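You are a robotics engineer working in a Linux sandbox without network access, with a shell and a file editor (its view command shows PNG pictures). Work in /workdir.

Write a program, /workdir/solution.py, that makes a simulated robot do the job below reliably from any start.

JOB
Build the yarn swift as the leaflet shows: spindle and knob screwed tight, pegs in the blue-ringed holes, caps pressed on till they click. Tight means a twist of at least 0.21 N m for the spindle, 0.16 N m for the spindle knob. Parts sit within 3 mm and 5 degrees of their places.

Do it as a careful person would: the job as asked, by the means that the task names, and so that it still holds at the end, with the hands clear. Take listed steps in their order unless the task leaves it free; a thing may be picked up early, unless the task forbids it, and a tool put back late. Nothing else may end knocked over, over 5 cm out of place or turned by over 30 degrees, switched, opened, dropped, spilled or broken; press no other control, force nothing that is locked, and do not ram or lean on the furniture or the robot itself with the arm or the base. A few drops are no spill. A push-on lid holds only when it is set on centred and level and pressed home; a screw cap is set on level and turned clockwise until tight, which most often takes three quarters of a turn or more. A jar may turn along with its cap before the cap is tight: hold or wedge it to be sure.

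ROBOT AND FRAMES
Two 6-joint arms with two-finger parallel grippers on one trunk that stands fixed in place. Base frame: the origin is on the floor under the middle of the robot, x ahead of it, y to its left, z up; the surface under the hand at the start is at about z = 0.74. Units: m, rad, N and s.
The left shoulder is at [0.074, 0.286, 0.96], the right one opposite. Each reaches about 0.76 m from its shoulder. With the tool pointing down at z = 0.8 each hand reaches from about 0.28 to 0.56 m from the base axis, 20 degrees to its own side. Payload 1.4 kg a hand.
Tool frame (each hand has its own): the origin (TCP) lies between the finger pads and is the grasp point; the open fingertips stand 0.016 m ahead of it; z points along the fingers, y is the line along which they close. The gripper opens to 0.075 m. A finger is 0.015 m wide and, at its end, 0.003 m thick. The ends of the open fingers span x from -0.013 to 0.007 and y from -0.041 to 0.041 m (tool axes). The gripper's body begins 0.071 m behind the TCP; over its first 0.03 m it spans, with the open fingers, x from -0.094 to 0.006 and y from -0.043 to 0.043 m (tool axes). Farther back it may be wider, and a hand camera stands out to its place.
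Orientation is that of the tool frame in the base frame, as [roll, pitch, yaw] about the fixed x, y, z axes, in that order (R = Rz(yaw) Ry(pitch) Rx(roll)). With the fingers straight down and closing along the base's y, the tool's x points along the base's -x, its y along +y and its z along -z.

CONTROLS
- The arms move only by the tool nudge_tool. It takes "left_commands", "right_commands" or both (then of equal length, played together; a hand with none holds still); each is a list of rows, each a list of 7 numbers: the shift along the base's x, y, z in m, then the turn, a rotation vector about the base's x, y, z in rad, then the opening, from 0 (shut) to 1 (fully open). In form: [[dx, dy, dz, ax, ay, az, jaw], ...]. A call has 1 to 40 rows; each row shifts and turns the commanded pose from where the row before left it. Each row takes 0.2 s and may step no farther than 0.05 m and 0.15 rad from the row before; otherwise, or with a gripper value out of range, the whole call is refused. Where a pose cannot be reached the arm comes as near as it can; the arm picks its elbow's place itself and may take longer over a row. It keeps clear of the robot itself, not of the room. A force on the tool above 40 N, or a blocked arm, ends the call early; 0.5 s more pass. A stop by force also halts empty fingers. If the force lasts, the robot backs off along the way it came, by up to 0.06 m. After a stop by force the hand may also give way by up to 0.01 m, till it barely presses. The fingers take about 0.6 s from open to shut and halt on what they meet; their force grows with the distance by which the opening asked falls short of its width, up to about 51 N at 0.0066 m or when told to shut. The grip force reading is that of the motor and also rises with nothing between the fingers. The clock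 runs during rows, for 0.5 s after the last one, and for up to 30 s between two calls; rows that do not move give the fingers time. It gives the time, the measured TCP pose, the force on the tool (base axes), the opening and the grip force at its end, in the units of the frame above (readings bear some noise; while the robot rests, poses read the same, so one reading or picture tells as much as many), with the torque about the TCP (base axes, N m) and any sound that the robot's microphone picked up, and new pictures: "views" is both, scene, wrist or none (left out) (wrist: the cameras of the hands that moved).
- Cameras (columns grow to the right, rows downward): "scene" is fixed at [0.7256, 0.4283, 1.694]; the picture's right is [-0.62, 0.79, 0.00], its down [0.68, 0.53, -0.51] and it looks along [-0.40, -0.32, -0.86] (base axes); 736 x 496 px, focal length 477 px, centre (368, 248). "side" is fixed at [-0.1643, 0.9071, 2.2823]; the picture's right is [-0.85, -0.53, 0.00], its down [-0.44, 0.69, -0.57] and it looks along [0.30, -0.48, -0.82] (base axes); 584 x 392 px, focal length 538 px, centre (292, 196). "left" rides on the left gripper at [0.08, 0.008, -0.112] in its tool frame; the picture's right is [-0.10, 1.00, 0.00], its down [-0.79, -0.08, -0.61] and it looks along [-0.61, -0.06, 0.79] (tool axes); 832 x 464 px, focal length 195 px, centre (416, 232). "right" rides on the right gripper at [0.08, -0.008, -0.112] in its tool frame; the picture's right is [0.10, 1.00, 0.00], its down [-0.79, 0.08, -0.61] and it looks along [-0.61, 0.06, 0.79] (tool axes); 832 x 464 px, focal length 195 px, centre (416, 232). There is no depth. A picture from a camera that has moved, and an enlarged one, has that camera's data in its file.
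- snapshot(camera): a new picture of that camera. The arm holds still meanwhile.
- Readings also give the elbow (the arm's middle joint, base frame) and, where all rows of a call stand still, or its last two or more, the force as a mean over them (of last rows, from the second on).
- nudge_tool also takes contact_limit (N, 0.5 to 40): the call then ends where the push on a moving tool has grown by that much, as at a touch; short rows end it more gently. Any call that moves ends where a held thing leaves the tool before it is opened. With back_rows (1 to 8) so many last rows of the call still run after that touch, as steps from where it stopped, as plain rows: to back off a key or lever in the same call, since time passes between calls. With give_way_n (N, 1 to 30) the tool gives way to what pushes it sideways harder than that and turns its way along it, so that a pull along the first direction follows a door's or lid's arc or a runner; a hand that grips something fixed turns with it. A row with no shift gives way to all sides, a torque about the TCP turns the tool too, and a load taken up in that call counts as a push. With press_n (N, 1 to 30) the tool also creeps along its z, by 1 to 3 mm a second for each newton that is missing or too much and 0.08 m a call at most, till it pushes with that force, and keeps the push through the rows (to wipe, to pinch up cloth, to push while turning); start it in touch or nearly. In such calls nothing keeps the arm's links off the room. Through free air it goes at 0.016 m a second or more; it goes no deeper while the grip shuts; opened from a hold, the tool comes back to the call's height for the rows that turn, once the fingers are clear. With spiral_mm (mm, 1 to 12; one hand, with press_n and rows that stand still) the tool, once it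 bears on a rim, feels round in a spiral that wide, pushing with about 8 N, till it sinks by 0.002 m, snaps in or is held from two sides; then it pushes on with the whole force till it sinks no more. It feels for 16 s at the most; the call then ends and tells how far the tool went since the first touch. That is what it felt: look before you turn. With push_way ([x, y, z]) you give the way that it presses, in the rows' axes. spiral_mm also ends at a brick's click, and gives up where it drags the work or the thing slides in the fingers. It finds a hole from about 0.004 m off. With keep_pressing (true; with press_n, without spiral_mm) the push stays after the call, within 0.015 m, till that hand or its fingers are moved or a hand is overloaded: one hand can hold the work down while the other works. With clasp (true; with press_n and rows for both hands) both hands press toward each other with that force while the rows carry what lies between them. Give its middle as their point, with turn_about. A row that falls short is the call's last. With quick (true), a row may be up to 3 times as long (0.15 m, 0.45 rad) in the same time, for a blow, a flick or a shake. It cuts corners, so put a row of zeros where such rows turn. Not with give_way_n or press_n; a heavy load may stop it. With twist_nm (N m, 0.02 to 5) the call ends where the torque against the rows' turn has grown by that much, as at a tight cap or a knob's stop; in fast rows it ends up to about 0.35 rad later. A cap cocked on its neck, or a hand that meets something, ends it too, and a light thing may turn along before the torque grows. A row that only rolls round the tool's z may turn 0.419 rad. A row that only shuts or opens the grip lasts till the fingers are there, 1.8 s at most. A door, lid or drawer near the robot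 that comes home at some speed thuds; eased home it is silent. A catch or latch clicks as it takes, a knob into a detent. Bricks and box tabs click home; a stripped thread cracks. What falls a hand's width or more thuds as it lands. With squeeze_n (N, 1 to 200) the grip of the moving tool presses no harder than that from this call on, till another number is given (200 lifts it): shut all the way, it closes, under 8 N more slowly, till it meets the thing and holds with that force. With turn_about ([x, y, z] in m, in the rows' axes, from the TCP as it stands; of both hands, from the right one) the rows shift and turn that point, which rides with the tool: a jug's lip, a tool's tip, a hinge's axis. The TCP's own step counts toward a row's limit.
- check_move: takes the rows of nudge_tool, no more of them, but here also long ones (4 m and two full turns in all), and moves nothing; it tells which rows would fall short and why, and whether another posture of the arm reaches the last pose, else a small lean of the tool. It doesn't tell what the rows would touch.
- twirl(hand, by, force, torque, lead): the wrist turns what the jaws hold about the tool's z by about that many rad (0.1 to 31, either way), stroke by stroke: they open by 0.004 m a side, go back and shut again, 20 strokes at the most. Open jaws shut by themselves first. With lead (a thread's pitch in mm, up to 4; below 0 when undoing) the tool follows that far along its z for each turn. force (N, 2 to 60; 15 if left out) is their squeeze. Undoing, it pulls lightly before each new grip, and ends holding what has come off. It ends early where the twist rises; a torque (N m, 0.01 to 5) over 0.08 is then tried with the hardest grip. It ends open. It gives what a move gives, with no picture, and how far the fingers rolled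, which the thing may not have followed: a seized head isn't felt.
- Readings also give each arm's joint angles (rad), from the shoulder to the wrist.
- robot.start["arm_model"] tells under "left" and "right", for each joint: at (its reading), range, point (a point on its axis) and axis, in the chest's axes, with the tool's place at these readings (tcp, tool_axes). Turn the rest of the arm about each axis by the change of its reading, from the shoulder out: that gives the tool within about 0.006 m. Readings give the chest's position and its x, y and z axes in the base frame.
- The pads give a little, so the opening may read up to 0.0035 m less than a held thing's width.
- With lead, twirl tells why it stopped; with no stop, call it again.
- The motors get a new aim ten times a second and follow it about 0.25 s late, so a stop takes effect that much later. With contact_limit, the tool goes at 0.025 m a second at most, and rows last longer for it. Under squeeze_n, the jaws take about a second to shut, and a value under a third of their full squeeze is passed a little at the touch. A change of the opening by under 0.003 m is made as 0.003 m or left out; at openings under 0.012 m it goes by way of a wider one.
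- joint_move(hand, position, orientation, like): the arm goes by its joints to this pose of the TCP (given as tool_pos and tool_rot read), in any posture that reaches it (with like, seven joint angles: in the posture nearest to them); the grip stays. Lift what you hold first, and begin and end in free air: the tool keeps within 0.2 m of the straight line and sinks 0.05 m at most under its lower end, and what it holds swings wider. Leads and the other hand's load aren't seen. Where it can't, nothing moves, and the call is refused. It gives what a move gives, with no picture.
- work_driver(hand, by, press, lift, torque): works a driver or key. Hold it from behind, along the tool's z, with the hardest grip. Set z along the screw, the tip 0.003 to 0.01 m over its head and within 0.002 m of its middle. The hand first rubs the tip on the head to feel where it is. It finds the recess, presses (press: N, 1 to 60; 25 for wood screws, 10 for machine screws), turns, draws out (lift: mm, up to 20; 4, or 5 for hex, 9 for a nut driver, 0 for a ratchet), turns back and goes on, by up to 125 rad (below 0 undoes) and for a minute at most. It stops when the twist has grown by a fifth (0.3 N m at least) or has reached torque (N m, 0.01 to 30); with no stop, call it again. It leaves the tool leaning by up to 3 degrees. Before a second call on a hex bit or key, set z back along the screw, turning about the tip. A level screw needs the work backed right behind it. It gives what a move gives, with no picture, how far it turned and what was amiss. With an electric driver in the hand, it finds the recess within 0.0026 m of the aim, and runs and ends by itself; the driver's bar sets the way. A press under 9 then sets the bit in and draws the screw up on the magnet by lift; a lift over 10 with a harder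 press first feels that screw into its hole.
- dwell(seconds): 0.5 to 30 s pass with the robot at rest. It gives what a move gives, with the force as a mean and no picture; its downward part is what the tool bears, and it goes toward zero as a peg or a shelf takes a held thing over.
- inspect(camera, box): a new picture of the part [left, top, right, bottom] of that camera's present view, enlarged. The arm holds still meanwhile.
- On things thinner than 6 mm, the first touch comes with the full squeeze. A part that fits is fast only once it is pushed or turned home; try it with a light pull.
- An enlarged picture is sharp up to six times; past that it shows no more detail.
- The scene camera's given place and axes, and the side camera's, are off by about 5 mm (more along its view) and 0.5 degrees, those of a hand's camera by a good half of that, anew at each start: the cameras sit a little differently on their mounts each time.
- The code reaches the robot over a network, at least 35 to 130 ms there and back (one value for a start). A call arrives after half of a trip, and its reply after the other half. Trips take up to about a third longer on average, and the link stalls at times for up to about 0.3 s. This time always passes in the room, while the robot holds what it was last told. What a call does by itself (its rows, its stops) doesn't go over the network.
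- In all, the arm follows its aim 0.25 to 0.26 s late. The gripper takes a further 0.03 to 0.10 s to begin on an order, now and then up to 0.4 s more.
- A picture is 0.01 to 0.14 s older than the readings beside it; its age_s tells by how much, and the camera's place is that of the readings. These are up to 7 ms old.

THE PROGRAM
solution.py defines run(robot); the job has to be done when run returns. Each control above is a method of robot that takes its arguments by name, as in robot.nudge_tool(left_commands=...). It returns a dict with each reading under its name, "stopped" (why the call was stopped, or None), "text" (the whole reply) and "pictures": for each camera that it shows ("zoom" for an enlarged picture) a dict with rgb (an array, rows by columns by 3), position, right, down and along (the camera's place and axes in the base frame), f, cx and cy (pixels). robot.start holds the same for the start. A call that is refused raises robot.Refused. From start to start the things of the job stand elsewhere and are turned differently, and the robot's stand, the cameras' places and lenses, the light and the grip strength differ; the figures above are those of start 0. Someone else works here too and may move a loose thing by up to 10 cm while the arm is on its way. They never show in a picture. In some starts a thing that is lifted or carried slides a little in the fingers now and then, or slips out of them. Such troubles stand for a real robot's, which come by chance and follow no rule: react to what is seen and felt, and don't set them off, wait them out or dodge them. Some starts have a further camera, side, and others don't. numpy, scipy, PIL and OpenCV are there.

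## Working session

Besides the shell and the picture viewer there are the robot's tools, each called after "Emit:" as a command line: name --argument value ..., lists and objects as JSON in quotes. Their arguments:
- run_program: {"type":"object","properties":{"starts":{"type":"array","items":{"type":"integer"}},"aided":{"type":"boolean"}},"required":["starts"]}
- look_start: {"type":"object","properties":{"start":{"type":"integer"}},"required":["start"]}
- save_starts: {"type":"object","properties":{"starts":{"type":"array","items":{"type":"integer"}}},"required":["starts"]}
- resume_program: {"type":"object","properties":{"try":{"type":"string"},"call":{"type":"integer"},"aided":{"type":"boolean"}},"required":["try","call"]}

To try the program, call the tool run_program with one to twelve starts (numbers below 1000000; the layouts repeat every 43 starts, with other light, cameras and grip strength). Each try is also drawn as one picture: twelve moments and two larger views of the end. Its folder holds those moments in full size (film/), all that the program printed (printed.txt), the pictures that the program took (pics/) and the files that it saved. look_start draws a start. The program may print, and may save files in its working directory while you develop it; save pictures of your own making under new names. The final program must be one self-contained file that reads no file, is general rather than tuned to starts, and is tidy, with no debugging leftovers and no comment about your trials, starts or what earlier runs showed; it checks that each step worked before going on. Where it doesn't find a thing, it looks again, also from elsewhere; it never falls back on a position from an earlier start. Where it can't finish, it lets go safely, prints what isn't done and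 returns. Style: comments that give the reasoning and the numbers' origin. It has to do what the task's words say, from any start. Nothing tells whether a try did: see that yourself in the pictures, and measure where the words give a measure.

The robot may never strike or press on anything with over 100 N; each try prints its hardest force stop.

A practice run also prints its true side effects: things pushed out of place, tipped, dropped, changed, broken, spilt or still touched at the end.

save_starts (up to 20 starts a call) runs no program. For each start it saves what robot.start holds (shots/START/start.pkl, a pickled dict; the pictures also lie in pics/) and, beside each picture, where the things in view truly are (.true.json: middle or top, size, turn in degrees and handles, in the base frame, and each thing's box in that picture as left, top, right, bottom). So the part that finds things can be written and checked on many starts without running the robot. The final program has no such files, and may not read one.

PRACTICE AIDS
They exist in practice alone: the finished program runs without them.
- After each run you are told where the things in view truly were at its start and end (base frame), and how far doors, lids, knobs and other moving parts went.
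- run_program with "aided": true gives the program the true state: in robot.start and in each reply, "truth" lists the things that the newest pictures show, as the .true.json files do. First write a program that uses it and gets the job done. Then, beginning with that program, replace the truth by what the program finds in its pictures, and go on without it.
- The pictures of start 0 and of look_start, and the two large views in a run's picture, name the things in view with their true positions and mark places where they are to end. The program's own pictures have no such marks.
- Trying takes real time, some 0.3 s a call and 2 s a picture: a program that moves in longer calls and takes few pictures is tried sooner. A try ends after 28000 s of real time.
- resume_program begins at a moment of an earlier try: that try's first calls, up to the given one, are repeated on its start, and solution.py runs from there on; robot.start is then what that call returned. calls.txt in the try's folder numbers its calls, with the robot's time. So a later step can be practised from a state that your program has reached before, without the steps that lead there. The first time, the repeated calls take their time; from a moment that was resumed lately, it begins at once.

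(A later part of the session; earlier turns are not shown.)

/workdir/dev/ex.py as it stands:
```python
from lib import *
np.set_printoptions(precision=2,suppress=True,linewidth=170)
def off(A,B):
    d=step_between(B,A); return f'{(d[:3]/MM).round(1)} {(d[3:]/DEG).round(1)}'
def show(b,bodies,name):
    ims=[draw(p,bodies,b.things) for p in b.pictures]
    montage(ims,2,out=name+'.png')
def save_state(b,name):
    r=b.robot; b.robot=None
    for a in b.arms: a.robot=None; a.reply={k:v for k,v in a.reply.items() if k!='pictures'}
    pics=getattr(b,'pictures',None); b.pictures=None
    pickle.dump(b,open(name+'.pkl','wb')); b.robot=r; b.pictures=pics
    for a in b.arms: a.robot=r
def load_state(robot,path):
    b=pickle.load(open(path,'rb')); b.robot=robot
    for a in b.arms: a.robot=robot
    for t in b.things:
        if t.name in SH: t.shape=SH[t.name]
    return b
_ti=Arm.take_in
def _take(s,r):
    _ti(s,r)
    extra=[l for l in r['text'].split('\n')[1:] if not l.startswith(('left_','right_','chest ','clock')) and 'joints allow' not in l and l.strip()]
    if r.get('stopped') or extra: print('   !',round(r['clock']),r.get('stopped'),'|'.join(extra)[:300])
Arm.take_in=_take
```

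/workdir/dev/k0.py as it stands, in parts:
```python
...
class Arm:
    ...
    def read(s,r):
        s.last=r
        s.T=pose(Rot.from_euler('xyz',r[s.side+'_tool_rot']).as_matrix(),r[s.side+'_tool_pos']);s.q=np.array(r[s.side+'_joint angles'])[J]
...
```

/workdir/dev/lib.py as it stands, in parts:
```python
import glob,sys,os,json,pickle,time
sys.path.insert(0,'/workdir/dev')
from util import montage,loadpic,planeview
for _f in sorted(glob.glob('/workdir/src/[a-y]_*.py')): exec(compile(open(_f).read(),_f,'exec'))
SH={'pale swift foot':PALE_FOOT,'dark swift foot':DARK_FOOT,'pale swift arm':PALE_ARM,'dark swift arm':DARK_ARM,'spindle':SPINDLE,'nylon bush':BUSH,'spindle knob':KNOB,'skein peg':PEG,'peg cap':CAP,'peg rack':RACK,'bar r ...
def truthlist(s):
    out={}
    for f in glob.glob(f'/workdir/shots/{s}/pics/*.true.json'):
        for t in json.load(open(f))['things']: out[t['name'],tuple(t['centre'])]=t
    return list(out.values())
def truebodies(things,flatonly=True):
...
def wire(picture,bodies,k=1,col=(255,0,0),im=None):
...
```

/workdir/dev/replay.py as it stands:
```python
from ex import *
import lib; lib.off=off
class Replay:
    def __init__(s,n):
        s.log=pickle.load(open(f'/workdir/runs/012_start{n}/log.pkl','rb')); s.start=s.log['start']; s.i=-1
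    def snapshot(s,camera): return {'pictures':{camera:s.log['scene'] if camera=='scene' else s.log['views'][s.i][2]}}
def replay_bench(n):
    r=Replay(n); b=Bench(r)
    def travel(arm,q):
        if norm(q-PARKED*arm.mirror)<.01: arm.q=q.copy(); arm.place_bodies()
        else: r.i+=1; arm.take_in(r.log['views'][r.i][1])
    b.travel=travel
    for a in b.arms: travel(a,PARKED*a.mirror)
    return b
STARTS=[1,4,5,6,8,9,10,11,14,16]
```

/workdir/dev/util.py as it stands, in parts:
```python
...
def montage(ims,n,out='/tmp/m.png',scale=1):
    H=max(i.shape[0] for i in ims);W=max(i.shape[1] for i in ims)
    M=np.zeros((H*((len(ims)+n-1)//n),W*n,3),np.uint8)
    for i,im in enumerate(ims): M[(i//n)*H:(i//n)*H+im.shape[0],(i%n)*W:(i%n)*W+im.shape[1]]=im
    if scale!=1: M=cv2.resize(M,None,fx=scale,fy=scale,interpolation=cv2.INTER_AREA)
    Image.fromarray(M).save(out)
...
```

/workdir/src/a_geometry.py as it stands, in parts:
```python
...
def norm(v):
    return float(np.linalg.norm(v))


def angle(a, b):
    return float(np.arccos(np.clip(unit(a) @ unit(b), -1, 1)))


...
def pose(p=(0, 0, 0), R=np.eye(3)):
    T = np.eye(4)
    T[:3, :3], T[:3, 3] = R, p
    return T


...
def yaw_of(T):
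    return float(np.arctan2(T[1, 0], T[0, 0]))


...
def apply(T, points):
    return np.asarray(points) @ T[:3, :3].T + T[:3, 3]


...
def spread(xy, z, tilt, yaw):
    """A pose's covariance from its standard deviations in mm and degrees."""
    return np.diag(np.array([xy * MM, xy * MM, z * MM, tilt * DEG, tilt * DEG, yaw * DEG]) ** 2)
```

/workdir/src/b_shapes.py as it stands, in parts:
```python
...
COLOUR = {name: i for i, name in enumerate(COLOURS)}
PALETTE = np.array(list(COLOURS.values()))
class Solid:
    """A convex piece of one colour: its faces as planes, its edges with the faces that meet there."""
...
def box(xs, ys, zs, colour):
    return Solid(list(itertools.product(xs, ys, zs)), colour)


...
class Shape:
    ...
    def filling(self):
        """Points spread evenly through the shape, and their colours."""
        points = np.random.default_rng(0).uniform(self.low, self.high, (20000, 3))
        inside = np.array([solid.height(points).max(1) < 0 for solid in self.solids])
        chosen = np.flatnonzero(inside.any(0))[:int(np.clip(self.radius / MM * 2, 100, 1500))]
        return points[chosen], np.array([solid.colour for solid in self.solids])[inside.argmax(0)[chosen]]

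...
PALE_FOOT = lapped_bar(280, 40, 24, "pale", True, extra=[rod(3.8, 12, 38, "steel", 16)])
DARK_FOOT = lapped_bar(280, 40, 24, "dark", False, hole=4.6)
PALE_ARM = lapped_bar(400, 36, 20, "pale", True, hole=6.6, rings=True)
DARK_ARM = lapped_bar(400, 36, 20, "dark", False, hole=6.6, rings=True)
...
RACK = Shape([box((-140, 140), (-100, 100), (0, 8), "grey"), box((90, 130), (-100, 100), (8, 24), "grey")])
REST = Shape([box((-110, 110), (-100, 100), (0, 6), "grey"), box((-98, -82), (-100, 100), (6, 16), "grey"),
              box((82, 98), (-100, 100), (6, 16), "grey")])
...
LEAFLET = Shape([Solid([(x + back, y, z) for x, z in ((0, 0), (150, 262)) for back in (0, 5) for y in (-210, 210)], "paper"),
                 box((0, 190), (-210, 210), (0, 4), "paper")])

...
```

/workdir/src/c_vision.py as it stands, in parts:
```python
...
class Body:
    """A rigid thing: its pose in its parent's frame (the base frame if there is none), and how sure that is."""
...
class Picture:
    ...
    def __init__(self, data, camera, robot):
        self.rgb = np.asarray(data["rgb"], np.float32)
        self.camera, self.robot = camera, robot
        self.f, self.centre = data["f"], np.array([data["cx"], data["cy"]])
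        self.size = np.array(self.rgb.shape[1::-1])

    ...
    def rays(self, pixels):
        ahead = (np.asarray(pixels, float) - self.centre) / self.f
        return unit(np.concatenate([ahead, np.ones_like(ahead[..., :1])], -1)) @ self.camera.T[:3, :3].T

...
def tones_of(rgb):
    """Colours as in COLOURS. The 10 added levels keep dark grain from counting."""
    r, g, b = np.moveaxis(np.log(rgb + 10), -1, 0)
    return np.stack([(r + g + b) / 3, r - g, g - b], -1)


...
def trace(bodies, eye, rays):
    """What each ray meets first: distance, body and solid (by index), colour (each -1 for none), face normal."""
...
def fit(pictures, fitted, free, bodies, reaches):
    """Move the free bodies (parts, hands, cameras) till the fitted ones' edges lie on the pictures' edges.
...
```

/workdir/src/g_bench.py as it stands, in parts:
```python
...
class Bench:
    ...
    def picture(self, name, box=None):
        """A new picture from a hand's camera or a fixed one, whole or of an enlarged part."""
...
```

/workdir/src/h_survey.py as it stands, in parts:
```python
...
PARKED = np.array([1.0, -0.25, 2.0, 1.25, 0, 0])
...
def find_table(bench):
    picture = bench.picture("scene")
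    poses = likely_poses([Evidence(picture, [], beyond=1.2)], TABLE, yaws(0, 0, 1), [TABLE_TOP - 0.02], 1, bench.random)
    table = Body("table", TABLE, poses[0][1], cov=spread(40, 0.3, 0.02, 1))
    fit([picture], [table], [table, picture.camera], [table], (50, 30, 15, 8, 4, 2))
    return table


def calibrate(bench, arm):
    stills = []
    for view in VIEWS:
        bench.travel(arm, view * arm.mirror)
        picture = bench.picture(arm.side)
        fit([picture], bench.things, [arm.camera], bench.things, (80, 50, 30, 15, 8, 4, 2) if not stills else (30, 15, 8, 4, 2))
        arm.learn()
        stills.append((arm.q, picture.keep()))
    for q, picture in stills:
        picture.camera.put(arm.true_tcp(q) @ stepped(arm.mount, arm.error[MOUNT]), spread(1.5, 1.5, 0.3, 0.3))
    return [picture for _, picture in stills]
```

View /tmp/m.png

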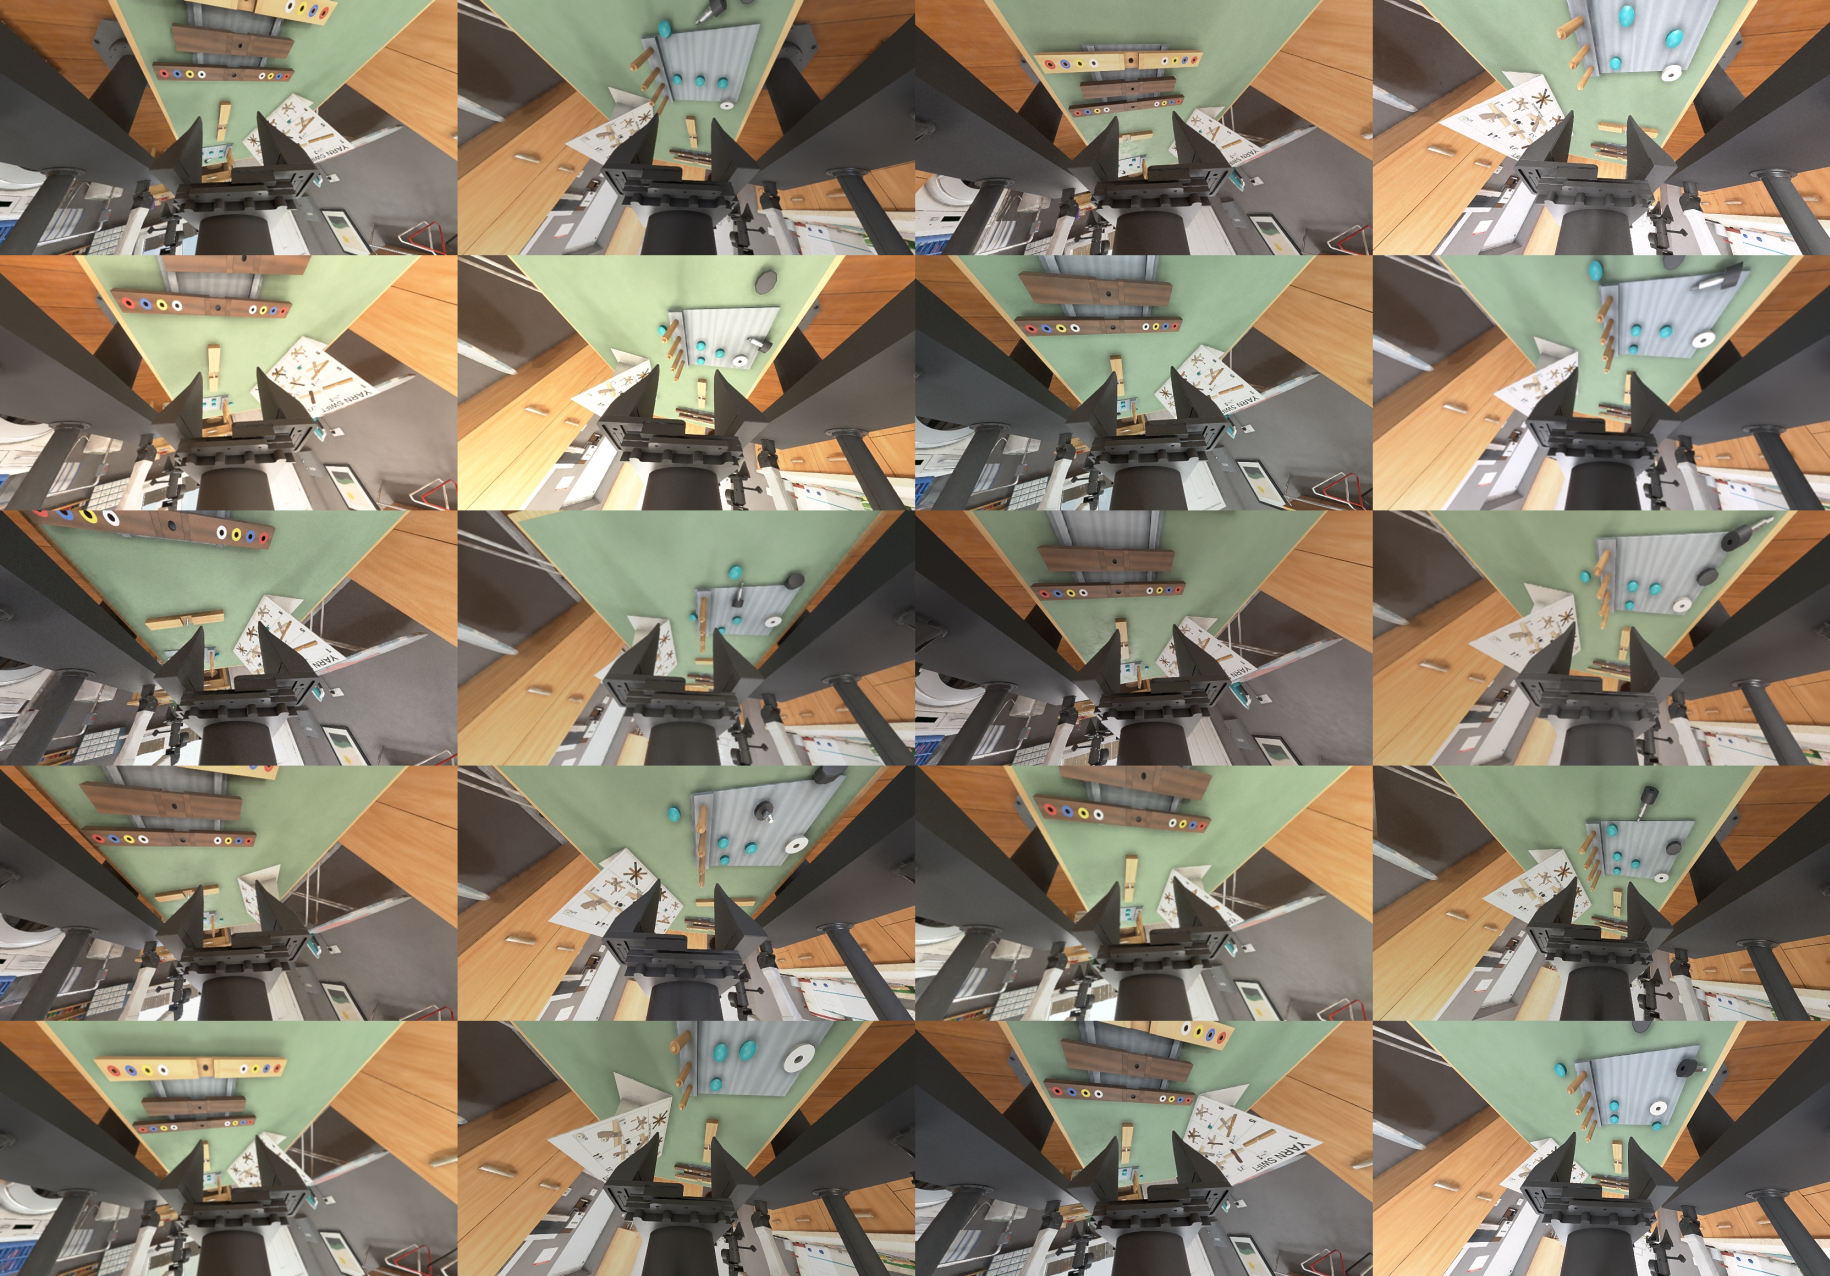

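```bash
cd /workdir; cat > /tmp/t2.py <<'E'
import sys; sys.path.insert(0,'/workdir/dev')
from replay import *
ims=[];allP={}
for s in STARTS:
    b=replay_bench(s); TL=truthlist(s); TB=truebodies(TL); D={t.name:t for t in TB}
    t=find_table(b); b.things.append(t); sh=t.p-D['bar rest'].p-[.16,-.335,0]
    print(s,t.p,D['bar rest'].p,sh*1000,yaw_of(t.T)/DEG)
    ims.append(wire(b.picture('scene'),[t]))
montage(ims,4,scale=.6)
E
rm -f /tmp/m.png; time python /tmp/t2.py
```

```text
1 [0.67 0.04 0.74] [0.52 0.38 0.74] [-10.66  -4.38  -0.  ] -0.11217298628671185
4 [ 0.62 -0.06  0.74] [0.47 0.28 0.74] [-9.92 -0.59 -0.02] 0.10243540331716489
5 [0.63 0.1  0.74] [0.47 0.43 0.74] [3.4  5.54 0.  ] 0.3310973008870069
6 [0.59 0.04 0.74] [0.42 0.38 0.74] [ 9.7   1.82 -0.02] 0.3671825854602896
8 [ 0.53 -0.23  0.74] [0.37 0.47 0.74] [  -4.71 -372.65   -0.01] 0.3099394342432777
9 [0.58 0.04 0.74] [0.42 0.38 0.74] [ 3.91 -2.81 -0.  ] 0.29131075964136166
10 [0.31 0.05 0.74] [0.37 0.38 0.74] [-222.94    5.05   -0.  ] 0.29001329941747733
11 [0.63 0.08 0.74] [0.47 0.43 0.74] [  1.2  -10.61   0.  ] 0.09071702512914401
14 [ 0.58 -0.41  0.74] [0.42 0.28 0.74] [   1.93 -350.37   -0.02] 0.01115836093824463
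16 [ 0.65 -0.36  0.74] [0.47 0.38 0.74] [  16.75 -395.31   -0.  ] -0.1634825526233614
real	0m3.808s
user	0m4.760s
sys	0m0.316s
```

View /tmp/m.png

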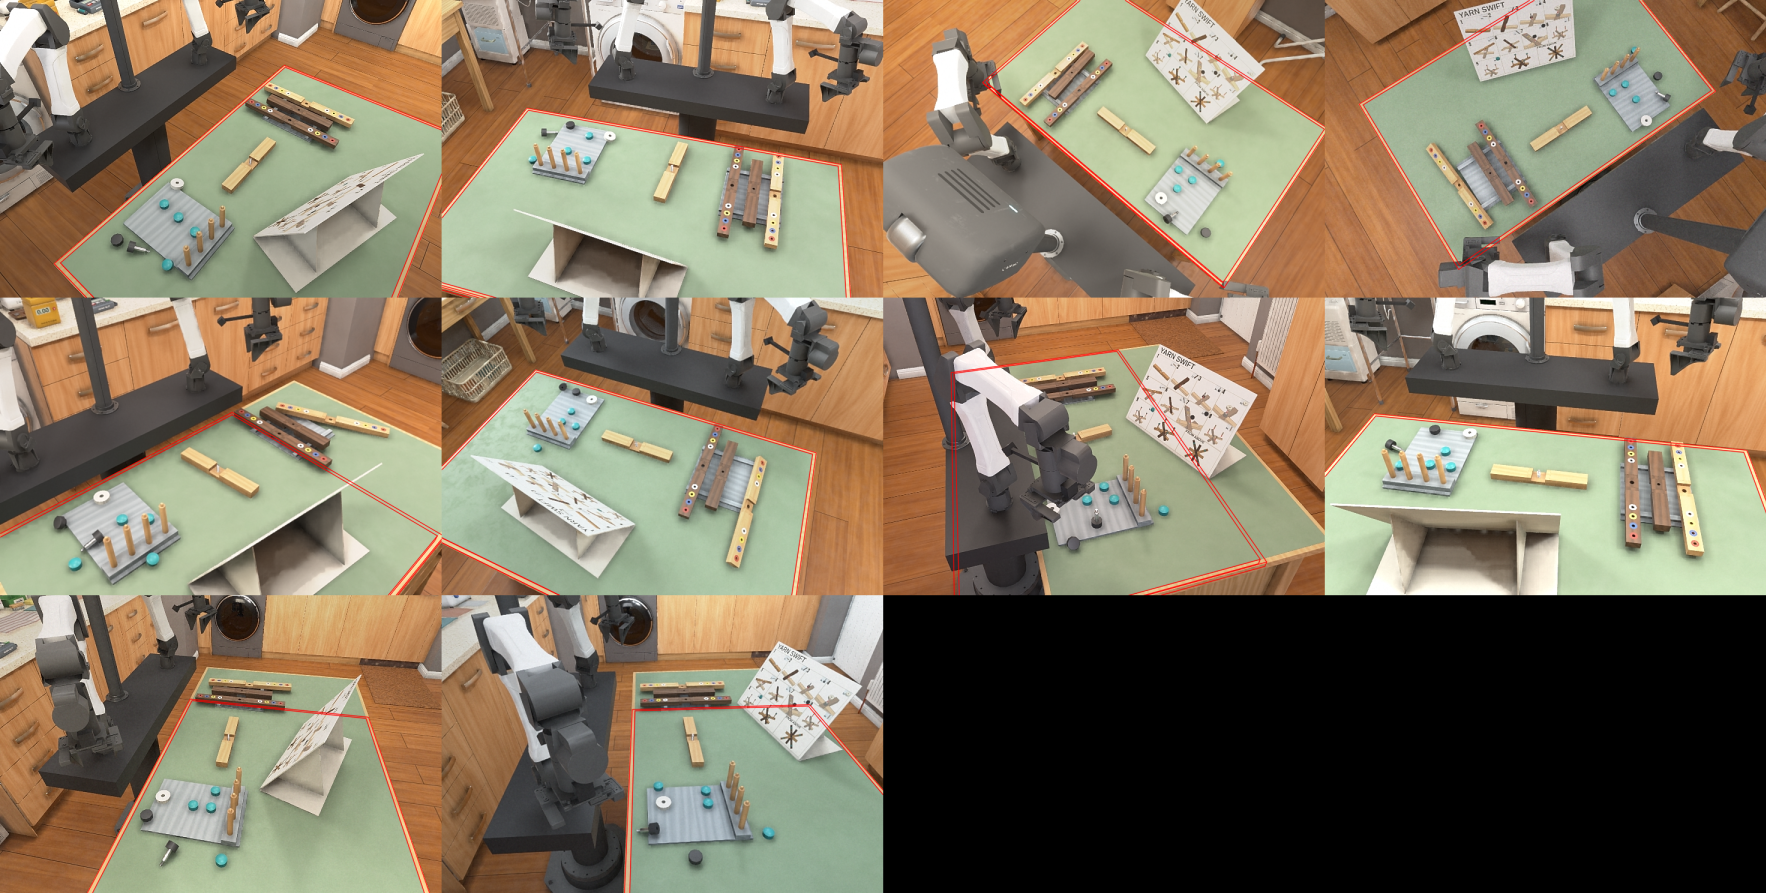

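```bash
cd /workdir; cat > src/f_search.py <<'E'


# ---------------------------------------------------------------- finding things anywhere in a picture

TABLE_TOP = 0.74


class Evidence:
    """For each pixel, at half size: how much better a colour would suit it than what is known to lie there.

    Beyond the known things nothing counts, unless the cost of being unexplained there is given.
    """

    def __init__(self, picture, things, beyond=None):
        self.picture = picture
        width, height = picture.size // 2
        tones = tones_of(cv2.resize(picture.rgb[:height * 2, :width * 2], (width, height), interpolation=cv2.INTER_AREA))
        tones = tones.reshape(-1, 3)
        self.rays = picture.rays(np.stack(np.meshgrid(np.arange(width), np.arange(height)), -1).reshape(-1, 2) * 2 + 1)
        self.depth, owner, _, known, _ = trace(things + picture.robot, picture.camera.p, self.rays)

        # Exposure and colour cast differ from picture to picture; the mat and the grey plates tell them.
        leeway = np.c_[np.full(len(PALETTE), 0.22), 0.04 + 0.22 * np.abs(PALETTE[:, 1:])].astype(np.float32)
        presumed = np.where(owner < 0, COLOUR["mat"] if not things else -1, known)
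        offset = tones - PALETTE[presumed]
        plain = np.isin(presumed, [COLOUR["mat"], COLOUR["grey"]]) & (np.abs(offset / leeway[presumed])[:, 1:] < 1.7).all(1)
        tones -= np.median(offset[plain], 0) if plain.sum() > 50 else np.median(offset[:, 0]) * X
        self.cost = np.stack([np.log1p(np.square((tones - colour) / room) @ np.full(3, 1 / 3, np.float32))
                              for colour, room in zip(PALETTE.astype(np.float32), leeway)], 1)
        self.standing = np.where(owner < 0, beyond or 0, self.cost[np.arange(len(known)), known].clip(max=2))
        self.depth[(owner >= len(things)) | np.where(owner < 0, beyond is None, known < 0)] = 0

    def add(self, body):
        depth, _, _, known, _ = trace([body], self.picture.camera.p, self.rays)
        nearer = np.flatnonzero(depth < self.depth)
        self.depth[nearer] = depth[nearer] * (known[nearer] >= 0)
        self.standing[nearer] = self.cost[nearer, known[nearer]].clip(max=2)

    def at(self, points, colours):
        """The gain at these points, from -1 to 1, and whether they would be seen."""
        picture = self.picture
        seen = apply(inv(picture.camera.T).astype(np.float32), points.astype(np.float32))
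        width, height = picture.size // 2
        scale = np.float32(picture.f / 2) / np.maximum(seen[..., 2], 1e-3)
        column, row = ((seen[..., i] * scale + np.float32(picture.centre[i] / 2)).astype(np.int32) for i in (0, 1))
        inside = (column > 0) & (column < width) & (row > 0) & (row < height)
        index = (row * width + column) * inside
        inside &= np.sqrt(np.square(seen) @ np.ones(3, np.float32)) < self.depth[index] + 0.004
        return np.clip(self.standing[index] - self.cost[index, colours], -1, 1) * inside, inside


def support(views, points, colours):
    """How well the views bear out these colours at each row of points: each view adds 1 at best."""
    return np.sum([view.at(points, colours)[0].mean(-1) for view in views], 0)


def likely_poses(views, shape, turns, floors, count, random):
    """Distinct poses in which the shape, turned in one of these ways and on one of these floors, suits the views."""
    points, colours = shape.filling
    points = points - shape.middle
    step = np.clip(np.sort(shape.high - shape.low)[1] / 3, 0.006, 0.05)
    grid = np.stack(np.meshgrid(np.arange(0.1, 1.0, step), np.arange(-0.8, 0.8, step)), -1).reshape(-1, 2)
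    heights = -((shape.corners - shape.middle) @ turns.transpose(0, 2, 1))[..., 2].min(1)

    # Only places near the shape's main colour are worth trying in every turn.
    places = np.vstack([np.c_[grid, np.full(len(grid), floor)] for floor in floors])
    around = random.normal(0, shape.radius / 5, (12, 3)) * [1, 1, 0] + Z * heights.mean()
    promise = np.sum([view.at(places[:, None] + around, np.bincount(colours).argmax())[0].clip(0).sum(1) for view in views], 0)
    places = places[np.argsort(-promise)[:max(200, 500000 // (len(turns) * len(points)))]]
    middles = np.vstack([places + Z * height for height in heights])
    scores = np.concatenate([support(views, places[:, None] + Z * height + points @ turn.T, colours)
                             for turn, height in zip(turns, heights)])
    poses = []
    while len(poses) < count and scores.max() > 0:
        middle, turn = middles[scores.argmax()], turns[scores.argmax() // len(places)]
        scores[np.linalg.norm(middles - middle, axis=1) < max(2 * step, shape.radius / 3)] = 0
        for size in (1, 0.6, 0.3):
            tries = middle + random.normal(0, step * size * 0.6, (60, 3)) * [1, 1, 0]
            spins = Rotation.from_rotvec(random.normal(0, size * 0.05 * (len(turns) > 1), (60, 1)) * Z).as_matrix() @ turn
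            top = np.argsort(-support(views, tries[:, None] + points @ spins.transpose(0, 2, 1), colours))[:6]
            middle, turn = tries[top].mean(0), Rotation.from_matrix(spins[top]).mean().as_matrix()
        poses.append(pose(middle - turn @ shape.middle, turn))
    return poses


def yaws(first, last, step):
    return np.array([rot(Z * a * DEG) for a in np.arange(first, last + 0.1, step)])
E
python - <<'E'
s=open('src/c_vision.py').read()
s=s.replace('''        self.rgb = np.asarray(data["rgb"], np.float32)
''','''        self.rgb = np.array(data["rgb"], np.float32)
        # In bright light pale wood's red is cut off at 255; it is put back as 1.17 times its green.
        red, green, blue = np.moveaxis(self.rgb, -1, 0)
        np.maximum(red, 1.17 * green, out=red, where=(red > 248) & (blue < 0.83 * green))
''')
open('src/c_vision.py','w').write(s)
s=open('src/h_survey.py').read()
s=s.replace("poses[0][1]","poses[0]")
open('src/h_survey.py','w').write(s)
s=open('src/b_shapes.py').read()
s=s.replace('''                 box((0, 190), (-210, 210), (0, 4), "paper")])''','''                 Solid([(x, y, z) for x, z in ((10, 0), (195, 0), (130, 210)) for y in (-205, 205)], None)])''')
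s=s.replace("int(np.clip(self.radius / MM * 2, 100, 1500))","int(np.clip(self.radius / MM * 1.5, 80, 1000))")
s=s.replace("inside = np.array([solid.height(points).max(1) < 0 for solid in self.solids])","inside = np.array([(solid.height(points).max(1) < 0) & (solid.colour >= 0) for solid in self.solids])")
open('src/b_shapes.py','w').write(s)
E
cat > /tmp/t.py <<'E'
import sys; sys.path.insert(0,'/workdir/dev')
from replay import *
ims=[]
for s in eval(sys.argv[1]):
    t0=time.time()
    b=replay_bench(s); TL=truthlist(s); TB={t.name:t for t in truebodies(TL)}
    t=find_table(b); b.things.append(t); sh=t.p-TB['bar rest'].p-[.16,-.335,0]
    P=[]
    for a in b.arms: P+=calibrate(b,a); b.travel(a,PARKED*a.mirror)
    V=[Evidence(p,b.things,1.0) for p in P]
    print('start',s,sh*1000,time.time()-t0)
    for name,shape,turns,floors in [('leaflet',LEAFLET,yaws(-30,30,6),[.74]),('peg rack',RACK,yaws(-10,10,5),[.74]),('pale swift arm',PALE_ARM,yaws(0,175,5),[.74,.756]),('dark swift arm',DARK_ARM,yaws(0,175,5),[.74,.756]),('dark swift foot',DARK_FOOT,yaws(0,175,5),[.74,.756]),('pale swift foot',PALE_FOOT,yaws(0,175,5),[.74]),('bar rest',REST,yaws(-10,10,5),[.74])]:
        t1=time.time()
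        C=likely_poses(V,shape,turns,floors,3,b.random); t2=time.time()
        out=[]
        for T in C:
            body=Body(name,shape,T,cov=spread(15,8 if len(floors)>1 else .5,8 if len(floors)>1 else .1,4))
            m=fit(P,[body],[body],b.things+[body],(20,12,6,3))[body]
            out.append((support(V,apply(body.T,shape.filling[0]),shape.filling[1]),m,body))
        best=max(out,key=lambda o:o[0]*o[1][0])[2]; b.things.append(best)
        for v in V: v.add(best)
        if shape is LEAFLET:
            for v in V: v.depth[np.isinf(v.depth)]=0
        tr=[x for x in TL if x['name']==name]
        print('  ',name,[f'{o[0]:.2f}/{o[1][0]:.2f}' for o in out],(best.middle-sh-tr[0]['centre'])*1000 if tr else (best.p-sh-TB[name].p)*1000 if name in TB else '',f'tilt {angle(best.axis,Z)/DEG:.0f}',tr and tr[0]['tilt'],f'{t2-t1:.1f} {time.time()-t2:.1f}')
    ims+=[wire(P[1],b.things[1:]),wire(P[5],b.things[1:])]
montage(ims,4,scale=.6)
E
rm -f /tmp/m.png; time python /tmp/t.py "[5,6,8,10,14,16]"
```

```text
start 5 [3.83 4.7  0.  ] 1.8280110359191895
   leaflet ['2.02/0.00', '1.67/0.00', '1.68/0.00']  tilt 0 [] 0.3 0.3
   peg rack ['3.41/0.60', '2.24/0.14', '2.95/0.35'] [ 2.7  -1.74 -0.8 ] tilt 0 0 0.2 0.4
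   pale swift arm ['2.50/0.45', '2.42/0.21', '2.40/0.20'] [-0.92 -2.18  2.71] tilt 3 0 0.7 0.6
   dark swift arm ['4.41/0.64', '3.43/0.10', '3.35/0.34'] [-1.72  2.15 -1.28] tilt 2 0 0.6 0.6
   dark swift foot ['4.52/0.70', '4.30/0.46', '3.81/0.30'] [-3.1   3.76 -0.59] tilt 4 0 0.4 0.3
   pale swift foot ['5.08/0.74', '4.80/0.50', '3.88/0.49'] [ 0.63  0.12 -0.38] tilt 0 0 0.4 0.4
   bar rest ['3.24/0.18', '2.76/0.13', '2.69/0.11'] [ 423.04 -325.64   -0.04] tilt 0 [] 0.2 0.4
start 6 [ 9.66  1.78 -0.02] 1.707320213317871
   leaflet ['3.01/0.31', '2.93/0.13', '2.30/0.18']  tilt 0 [] 0.3 0.3
   peg rack ['3.09/0.50', '2.90/0.26', '2.02/0.16'] [1.16 0.44 0.58] tilt 0 [] 0.2 0.4
   pale swift arm ['3.89/0.56', '3.08/0.24', '2.23/0.14'] [-3.47 -1.41  1.53] tilt 16 28 0.6 0.5
   dark swift arm ['4.09/0.62', '3.05/0.09', '2.17/0.33'] [-2.63  0.17 -2.56] tilt 0 0 0.6 0.6
   dark swift foot ['5.00/0.85', '3.88/0.48', '4.42/0.62'] [-3.01  0.86 -2.82] tilt 2 0 0.5 0.4
   pale swift foot ['4.45/0.86', '4.12/0.70', '3.47/0.54'] [ 0.76 -1.64 -0.34] tilt 0 0 0.5 0.4
   bar rest ['1.02/0.57', '-0.00/0.00'] [-3.18 11.53 -0.35] tilt 0 0 0.1 0.2
start 8 [-6.29 -4.29 -0.01] 1.4786441326141357
   leaflet ['3.52/0.73', '3.52/0.77', '2.85/0.16']  tilt 0 [] 0.3 0.4
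   peg rack ['3.59/0.42', '3.42/0.50', '2.27/0.31'] [-37.41  -1.91  -0.21] tilt 0 [] 0.2 0.4
   pale swift arm ['3.23/0.21', '2.36/0.16', '1.40/0.18'] [-133.11 -485.88   -1.39] tilt 8 3 0.6 0.5
   dark swift arm ['3.31/0.67', '2.74/0.36', '1.85/0.12'] [-2.15  2.71 -2.56] tilt 1 0 0.6 0.5
   dark swift foot ['2.86/0.83', '2.47/0.60', '2.33/0.50'] [-2.86  2.45 -2.66] tilt 0 0 0.4 0.3
   pale swift foot ['2.41/0.39', '2.29/0.45', '2.31/0.41'] [ 80.36 490.87  -0.08] tilt 0 0 0.4 0.2
   bar rest ['0.29/0.12', '0.36/0.54'] [-1.61  3.49 -0.74] tilt 0 0 0.2 0.3
start 10 [-4.34  6.21 -0.  ] 1.621577501296997
   leaflet ['2.90/0.54', '2.90/0.55', '2.23/0.28']  tilt 0 [] 0.3 0.4
   peg rack ['3.32/0.31', '2.81/0.27', '2.01/0.28'] [-16.87  -1.04  -0.26] tilt 0 0 0.2 0.3
   pale swift arm ['3.52/0.25', '2.87/0.50', '2.29/0.12'] [-7.58 -1.02  3.  ] tilt 3 0 0.6 0.5
   dark swift arm ['3.73/0.47', '2.84/0.12', '2.10/0.24'] [-5.43 -0.07  2.78] tilt 1 0 0.6 0.6
   dark swift foot ['4.47/0.54', '3.84/0.48', '3.00/0.50'] [-8.12 -0.37  2.66] tilt 7 0 0.5 0.4
   pale swift foot ['4.94/0.56', '3.73/0.44', '4.54/0.43'] [-4.31 -0.02  0.83] tilt 0 0 0.4 0.4
   bar rest ['0.47/0.53'] [-5.6   3.69  0.03] tilt 0 [] 0.2 0.1
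start 14 [-1.48  5.2  -0.02] 1.5454590320587158
   leaflet ['3.27/0.59', '2.89/0.13', '3.07/0.13']  tilt 0 [] 0.3 0.4
   peg rack ['3.33/0.40', '2.27/0.36', '2.14/0.19'] [-24.61   0.31   0.17] tilt 0 0 0.2 0.4
   pale swift arm ['4.78/0.62', '3.68/0.33', '3.74/0.39'] [-2.38  2.03  2.01] tilt 3 0 0.7 0.7
   dark swift arm ['4.12/0.48', '3.09/0.09', '2.13/0.24'] [-1.02  4.15  0.13] tilt 0 0 0.7 0.7
   dark swift foot ['5.37/0.56', '4.73/0.42', '4.40/0.44'] [-1.28  3.13  0.85] tilt 1 0 0.5 0.4
   pale swift foot ['5.07/0.85', '4.50/0.57', '4.68/0.58'] [-0.06 -0.26 -0.16] tilt 0 0 0.5 0.4
   bar rest ['0.74/0.51'] [-3.48  6.2  -0.16] tilt 0 [] 0.2 0.2
start 16 [  14.19 -355.93   -0.  ] 1.682187557220459
   leaflet ['2.97/0.17', '2.79/0.37', '2.50/0.07']  tilt 0 [] 0.3 0.3
   peg rack ['3.62/0.46', '2.96/0.12', '2.71/0.16'] [  0.85 346.82   0.29] tilt 0 [] 0.2 0.4
   pale swift arm ['2.34/0.19', '2.28/0.20', '2.19/0.18'] [-6.97 16.23  0.36] tilt 7 0 0.6 0.7
   dark swift arm ['2.27/0.07', '2.19/0.06', '2.06/0.04'] [ 105.33 -696.14  -16.1 ] tilt 3 0 0.6 0.4
   dark swift foot ['2.08/0.10', '1.93/0.06', '1.82/0.10'] [  15.15 -746.59  -15.87] tilt 1 0 0.4 0.2
   pale swift foot ['2.00/0.03', '1.98/0.12', '1.91/0.05'] [ 340.69 -444.02   -0.02] tilt 0 0 0.4 0.3
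   bar rest ['0.13/0.36'] [472.18   6.87   0.08] tilt 0 0 0.1 0.1
real	0m44.352s
user	0m51.473s
sys	0m0.346s
```

```bash
cd /workdir; cat > /tmp/t2.py <<'E'
import sys; sys.path.insert(0,'/workdir/dev')
from replay import *
ims=[]
for s in [16,10,5]:
    b=replay_bench(s); p=b.picture('scene'); v=Evidence(p,[],1.2)
    g=np.clip(v.standing-v.cost[:,0],-1,1)*(v.depth>0); g=g.reshape(p.size[::-1]//2)
    ims+=[cv2.resize(p.rgb.astype(np.uint8),g.shape[::-1]),np.dstack([(g*127+128).astype(np.uint8)]*3)]
    print(p.rgb[::40,::60].reshape(-1,3)[30:40])
montage(ims,2,scale=1.5)
E
rm -f /tmp/m.png; time python /tmp/t2.py >/dev/null
```

```text
real	0m1.339s
user	0m1.532s
sys	0m0.177s
```

View /tmp/m.png

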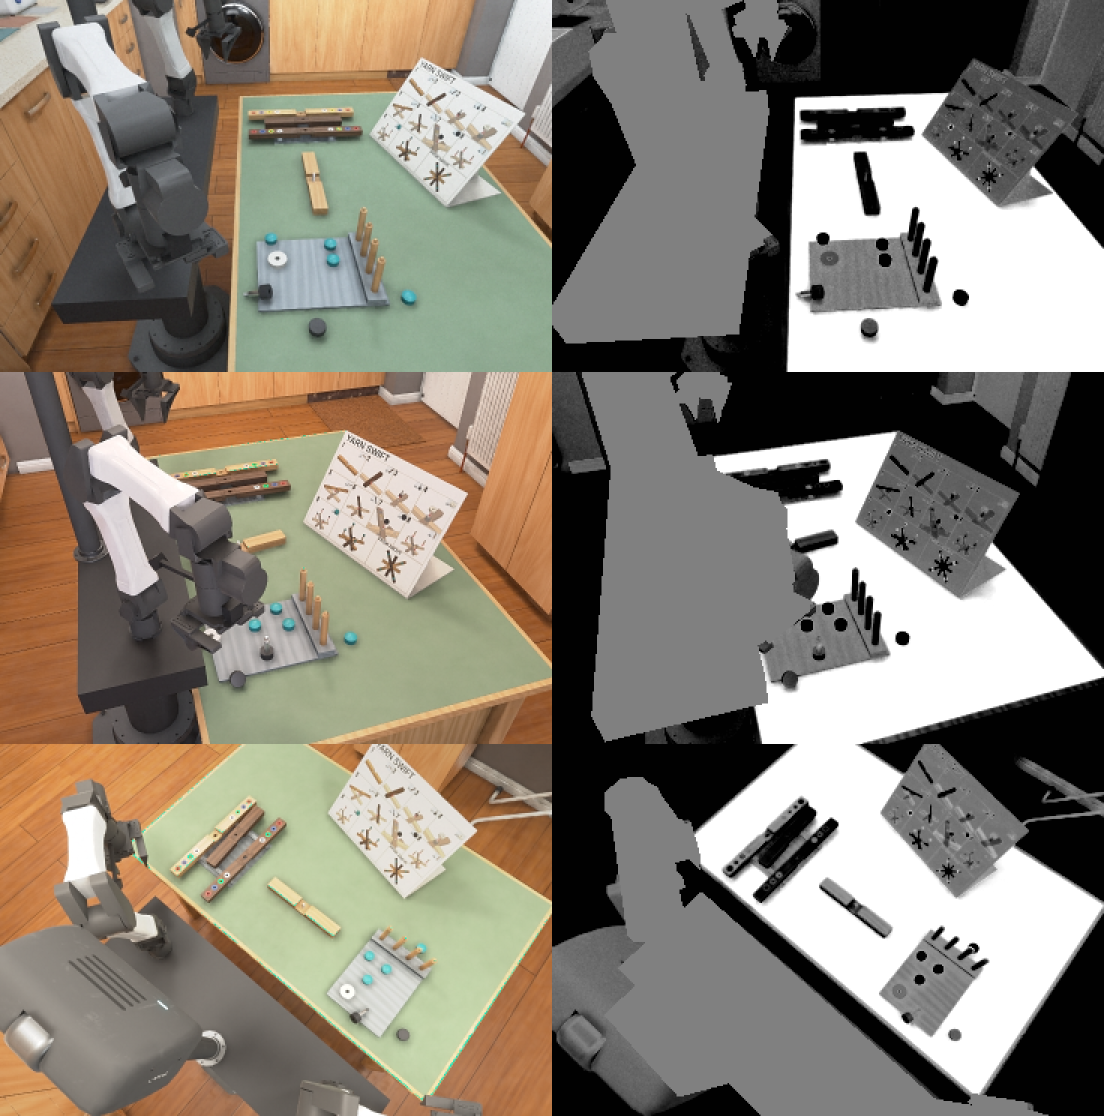

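```bash
cd /workdir; python - <<'E'
s=open('src/f_search.py').read()
s=s.replace('''    """For each pixel, at half size: how much better a colour would suit it than what is known to lie there.

    Beyond the known things nothing counts, unless the cost of being unexplained there is given.
    """

    def __init__(self, picture, things, beyond=None):''','''    """For each pixel, at half size: how much better a colour would suit it than what is known to lie there.

    Once the table is known, the room beyond it doesn't count.
    """

    def __init__(self, picture, things):''')
s=s.replace('''        self.standing = np.where(owner < 0, beyond or 0, self.cost[np.arange(len(known)), known].clip(max=2))
        self.depth[(owner >= len(things)) | np.where(owner < 0, beyond is None, known < 0)] = 0
''','''        self.unknown = self.cost.min(1) + 1
        self.standing = np.minimum(self.unknown, np.where(owner < 0, np.inf, self.cost[np.arange(len(known)), known]))
        self.depth[(owner >= len(things)) | ((known < 0) & bool(things))] = 0
''')
s=s.replace("self.standing[nearer] = self.cost[nearer, known[nearer]].clip(max=2)","self.standing[nearer] = np.minimum(self.unknown[nearer], self.cost[nearer, known[nearer]])")
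s=s.replace("from -1 to 1","from -0.5 to 1").replace("self.cost[index, colours], -1, 1)","self.cost[index, colours], -0.5, 1)")
s=s.replace("for size in (1, 0.6, 0.3):","for size in (1, 1, 0.6, 0.3):")
open('src/f_search.py','w').write(s)
s=open('src/h_survey.py').read()
s=s.replace(", beyond=1.2","").replace("spread(1.5, 1.5, 0.3, 0.3)","spread(3, 3, 0.6, 0.6)")
open('src/h_survey.py','w').write(s)
E
cat > /tmp/t.py <<'E'
import sys; sys.path.insert(0,'/workdir/dev')
from replay import *
ims=[]
for s in eval(sys.argv[1]):
    t0=time.time()
    b=replay_bench(s); TL=truthlist(s); TB={t.name:t for t in truebodies(TL)}
    t=find_table(b); b.things.append(t); sh=t.p-TB['bar rest'].p-[.16,-.335,0]
    P=[b.picture('scene')]
    for a in b.arms: P+=calibrate(b,a); b.travel(a,PARKED*a.mirror)
    V=[Evidence(p,b.things) for p in P]
    print('start',s,sh*1000,time.time()-t0)
    for name,shape,turns,floors in [('pale swift foot',PALE_FOOT,yaws(0,175,5),[.74]),('pale swift arm',PALE_ARM,yaws(0,175,5),[.74,.756]),('dark swift arm',DARK_ARM,yaws(0,175,5),[.74,.756]),('dark swift foot',DARK_FOOT,yaws(0,175,5),[.74,.756]),('leaflet',LEAFLET,yaws(-30,30,6),[.74]),('peg rack',RACK,yaws(-10,10,5),[.74]),('bar rest',REST,yaws(-10,10,5),[.74])]:
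        t1=time.time()
        C=likely_poses(V,shape,turns,floors,3,b.random); t2=time.time()
        out=[]
        for T in C:
            body=Body(name,shape,T,cov=spread(15,8 if len(floors)>1 else .5,8 if len(floors)>1 else .1,4))
            m=fit(P,[body],[body],b.things+[body],(25,12,6,3))[body]
            out.append((support(V,apply(body.T,shape.filling[0]),shape.filling[1]),m,body))
        best=max(out,key=lambda o:o[0]*o[1][0])[2]; b.things.append(best)
        for v in V: v.add(best)
        tr=[x for x in TL if x['name']==name]
        print('  ',name,[f'{o[0]:.2f}/{o[1][0]:.2f}' for o in out],(best.middle-sh-tr[0]['centre'])*1000 if tr else (best.p-sh-TB[name].p)*1000 if name in TB else '',f'tilt {angle(best.axis,Z)/DEG:.0f}',tr and tr[0]['tilt'],f'{t2-t1:.1f} {time.time()-t2:.1f}')
    ims+=[wire(P[0],b.things[1:]),wire(P[2],b.things[1:]),wire(P[6],b.things[1:])]
montage(ims,3,scale=.6)
E
rm -f /tmp/m.png; time python /tmp/t.py "[5,8,10,16]"
```

```text
start 5 [3.6  4.77 0.  ] 2.0064122676849365
   pale swift foot ['5.79/0.76', '5.79/0.76', '5.51/0.51'] [ 0.45 -0.07 -0.13] tilt 0 0 0.6 0.5
   pale swift arm ['2.19/0.56', '1.88/0.35', '1.95/0.28'] [-3.94 -2.13  2.98] tilt 3 0 0.7 0.6
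   dark swift arm ['4.94/0.62', '3.98/0.38', '3.55/0.20'] [-1.83  1.44 -0.72] tilt 4 0 0.8 0.7
   dark swift foot ['4.93/0.65', '4.93/0.65', '4.37/0.43'] [-2.36  2.6   0.24] tilt 3 0 0.6 0.4
   leaflet ['1.05/0.63', '0.92/0.38', '0.94/0.25']  tilt 0 [] 0.4 0.5
   peg rack ['4.34/0.62', '3.86/0.39', '4.29/0.57'] [ 2.49 -1.2  -0.26] tilt 0 0 0.2 0.5
   bar rest ['0.43/0.79', '-0.00/0.31'] [-1.83  0.53  0.02] tilt 0 [] 0.2 0.3
start 8 [-5.78 -3.37 -0.01] 2.237152338027954
   pale swift foot ['5.67/0.74', '5.67/0.73', '5.18/0.41'] [-0.78  1.07 -0.69] tilt 0 0 0.5 0.4
   pale swift arm ['2.98/0.65', '2.33/0.33', '2.67/0.36'] [-3.81  1.23 -0.39] tilt 3 3 0.7 0.5
   dark swift arm ['3.99/0.64', '2.81/0.32', '2.60/0.17'] [-2.36  2.51 -2.16] tilt 1 0 0.7 0.7
   dark swift foot ['3.30/0.84', '3.30/0.84', '3.04/0.58'] [-3.81  2.29 -2.38] tilt 2 0 0.6 0.4
   leaflet ['3.09/0.84', '3.09/0.84', '1.46/0.14']  tilt 0 [] 0.4 0.7
   peg rack ['4.01/0.45', '3.97/0.45', '2.90/0.26'] [-7.97 -1.18  0.12] tilt 0 [] 0.2 0.5
   bar rest ['0.47/0.67'] [-2.33  3.05 -0.88] tilt 0 0 0.2 0.2
start 10 [-3.27  5.82 -0.  ] 1.9151911735534668
   pale swift foot ['5.34/0.58', '5.34/0.58', '4.78/0.44'] [-1.39  0.76  0.45] tilt 0 0 0.6 0.5
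   pale swift arm ['3.01/0.49', '2.42/0.33', '2.11/0.25'] [-7.07 -0.    1.97] tilt 3 0 0.7 0.6
   dark swift arm ['4.15/0.46', '3.36/0.25', '2.94/0.18'] [-4.28  0.32  2.38] tilt 1 0 0.8 0.7
   dark swift foot ['4.75/0.51', '4.76/0.52', '4.54/0.45'] [-7.99  0.56  3.6 ] tilt 9 0 0.5 0.4
   leaflet ['2.17/0.43', '2.17/0.43', '1.17/0.10']  tilt 0 [] 0.4 0.5
   peg rack ['3.71/0.39', '3.43/0.20', '2.97/0.22'] [-3.31 -0.74 -0.11] tilt 0 0 0.2 0.5
   bar rest ['0.37/0.53', '0.14/0.12'] [-5.51  4.05 -0.08] tilt 0 [] 0.2 0.3
start 16 [  15.08 -193.16   -0.  ] 1.9147913455963135
   pale swift foot ['5.21/0.46', '5.16/0.37', '5.16/0.45'] [  2.89 223.18   0.82] tilt 0 0 0.5 0.5
   pale swift arm ['2.74/0.09', '2.68/0.06', '2.61/0.02'] [ 169.03 -816.05  -14.67] tilt 2 0 0.7 0.4
   dark swift arm ['2.89/0.22', '2.86/0.21', '2.45/0.05'] [-58.54 298.16   5.97] tilt 3 0 0.7 0.6
   dark swift foot ['2.79/0.07', '2.72/0.08', '2.73/0.06'] [  87.62 -849.05  -17.2 ] tilt 1 0 0.5 0.4
   leaflet ['1.81/0.19', '1.71/0.15', '1.87/0.37']  tilt 0 [] 0.4 0.5
   peg rack ['4.05/0.31', '4.06/0.28', '3.53/0.10'] [ -0.05 221.12  -0.23] tilt 0 [] 0.2 0.5Traceback (most recent call last):
  File "/tmp/t.py", line 20, in <module>
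    best=max(out,key=lambda o:o[0]*o[1][0])[2]; b.things.append(best)
         ~~~^^^^^^^^^^^^^^^^^^^^^^^^^^^^^^^
ValueError: max() iterable argument is empty

real	0m35.346s
user	0m39.444s
sys	0m0.433s
```

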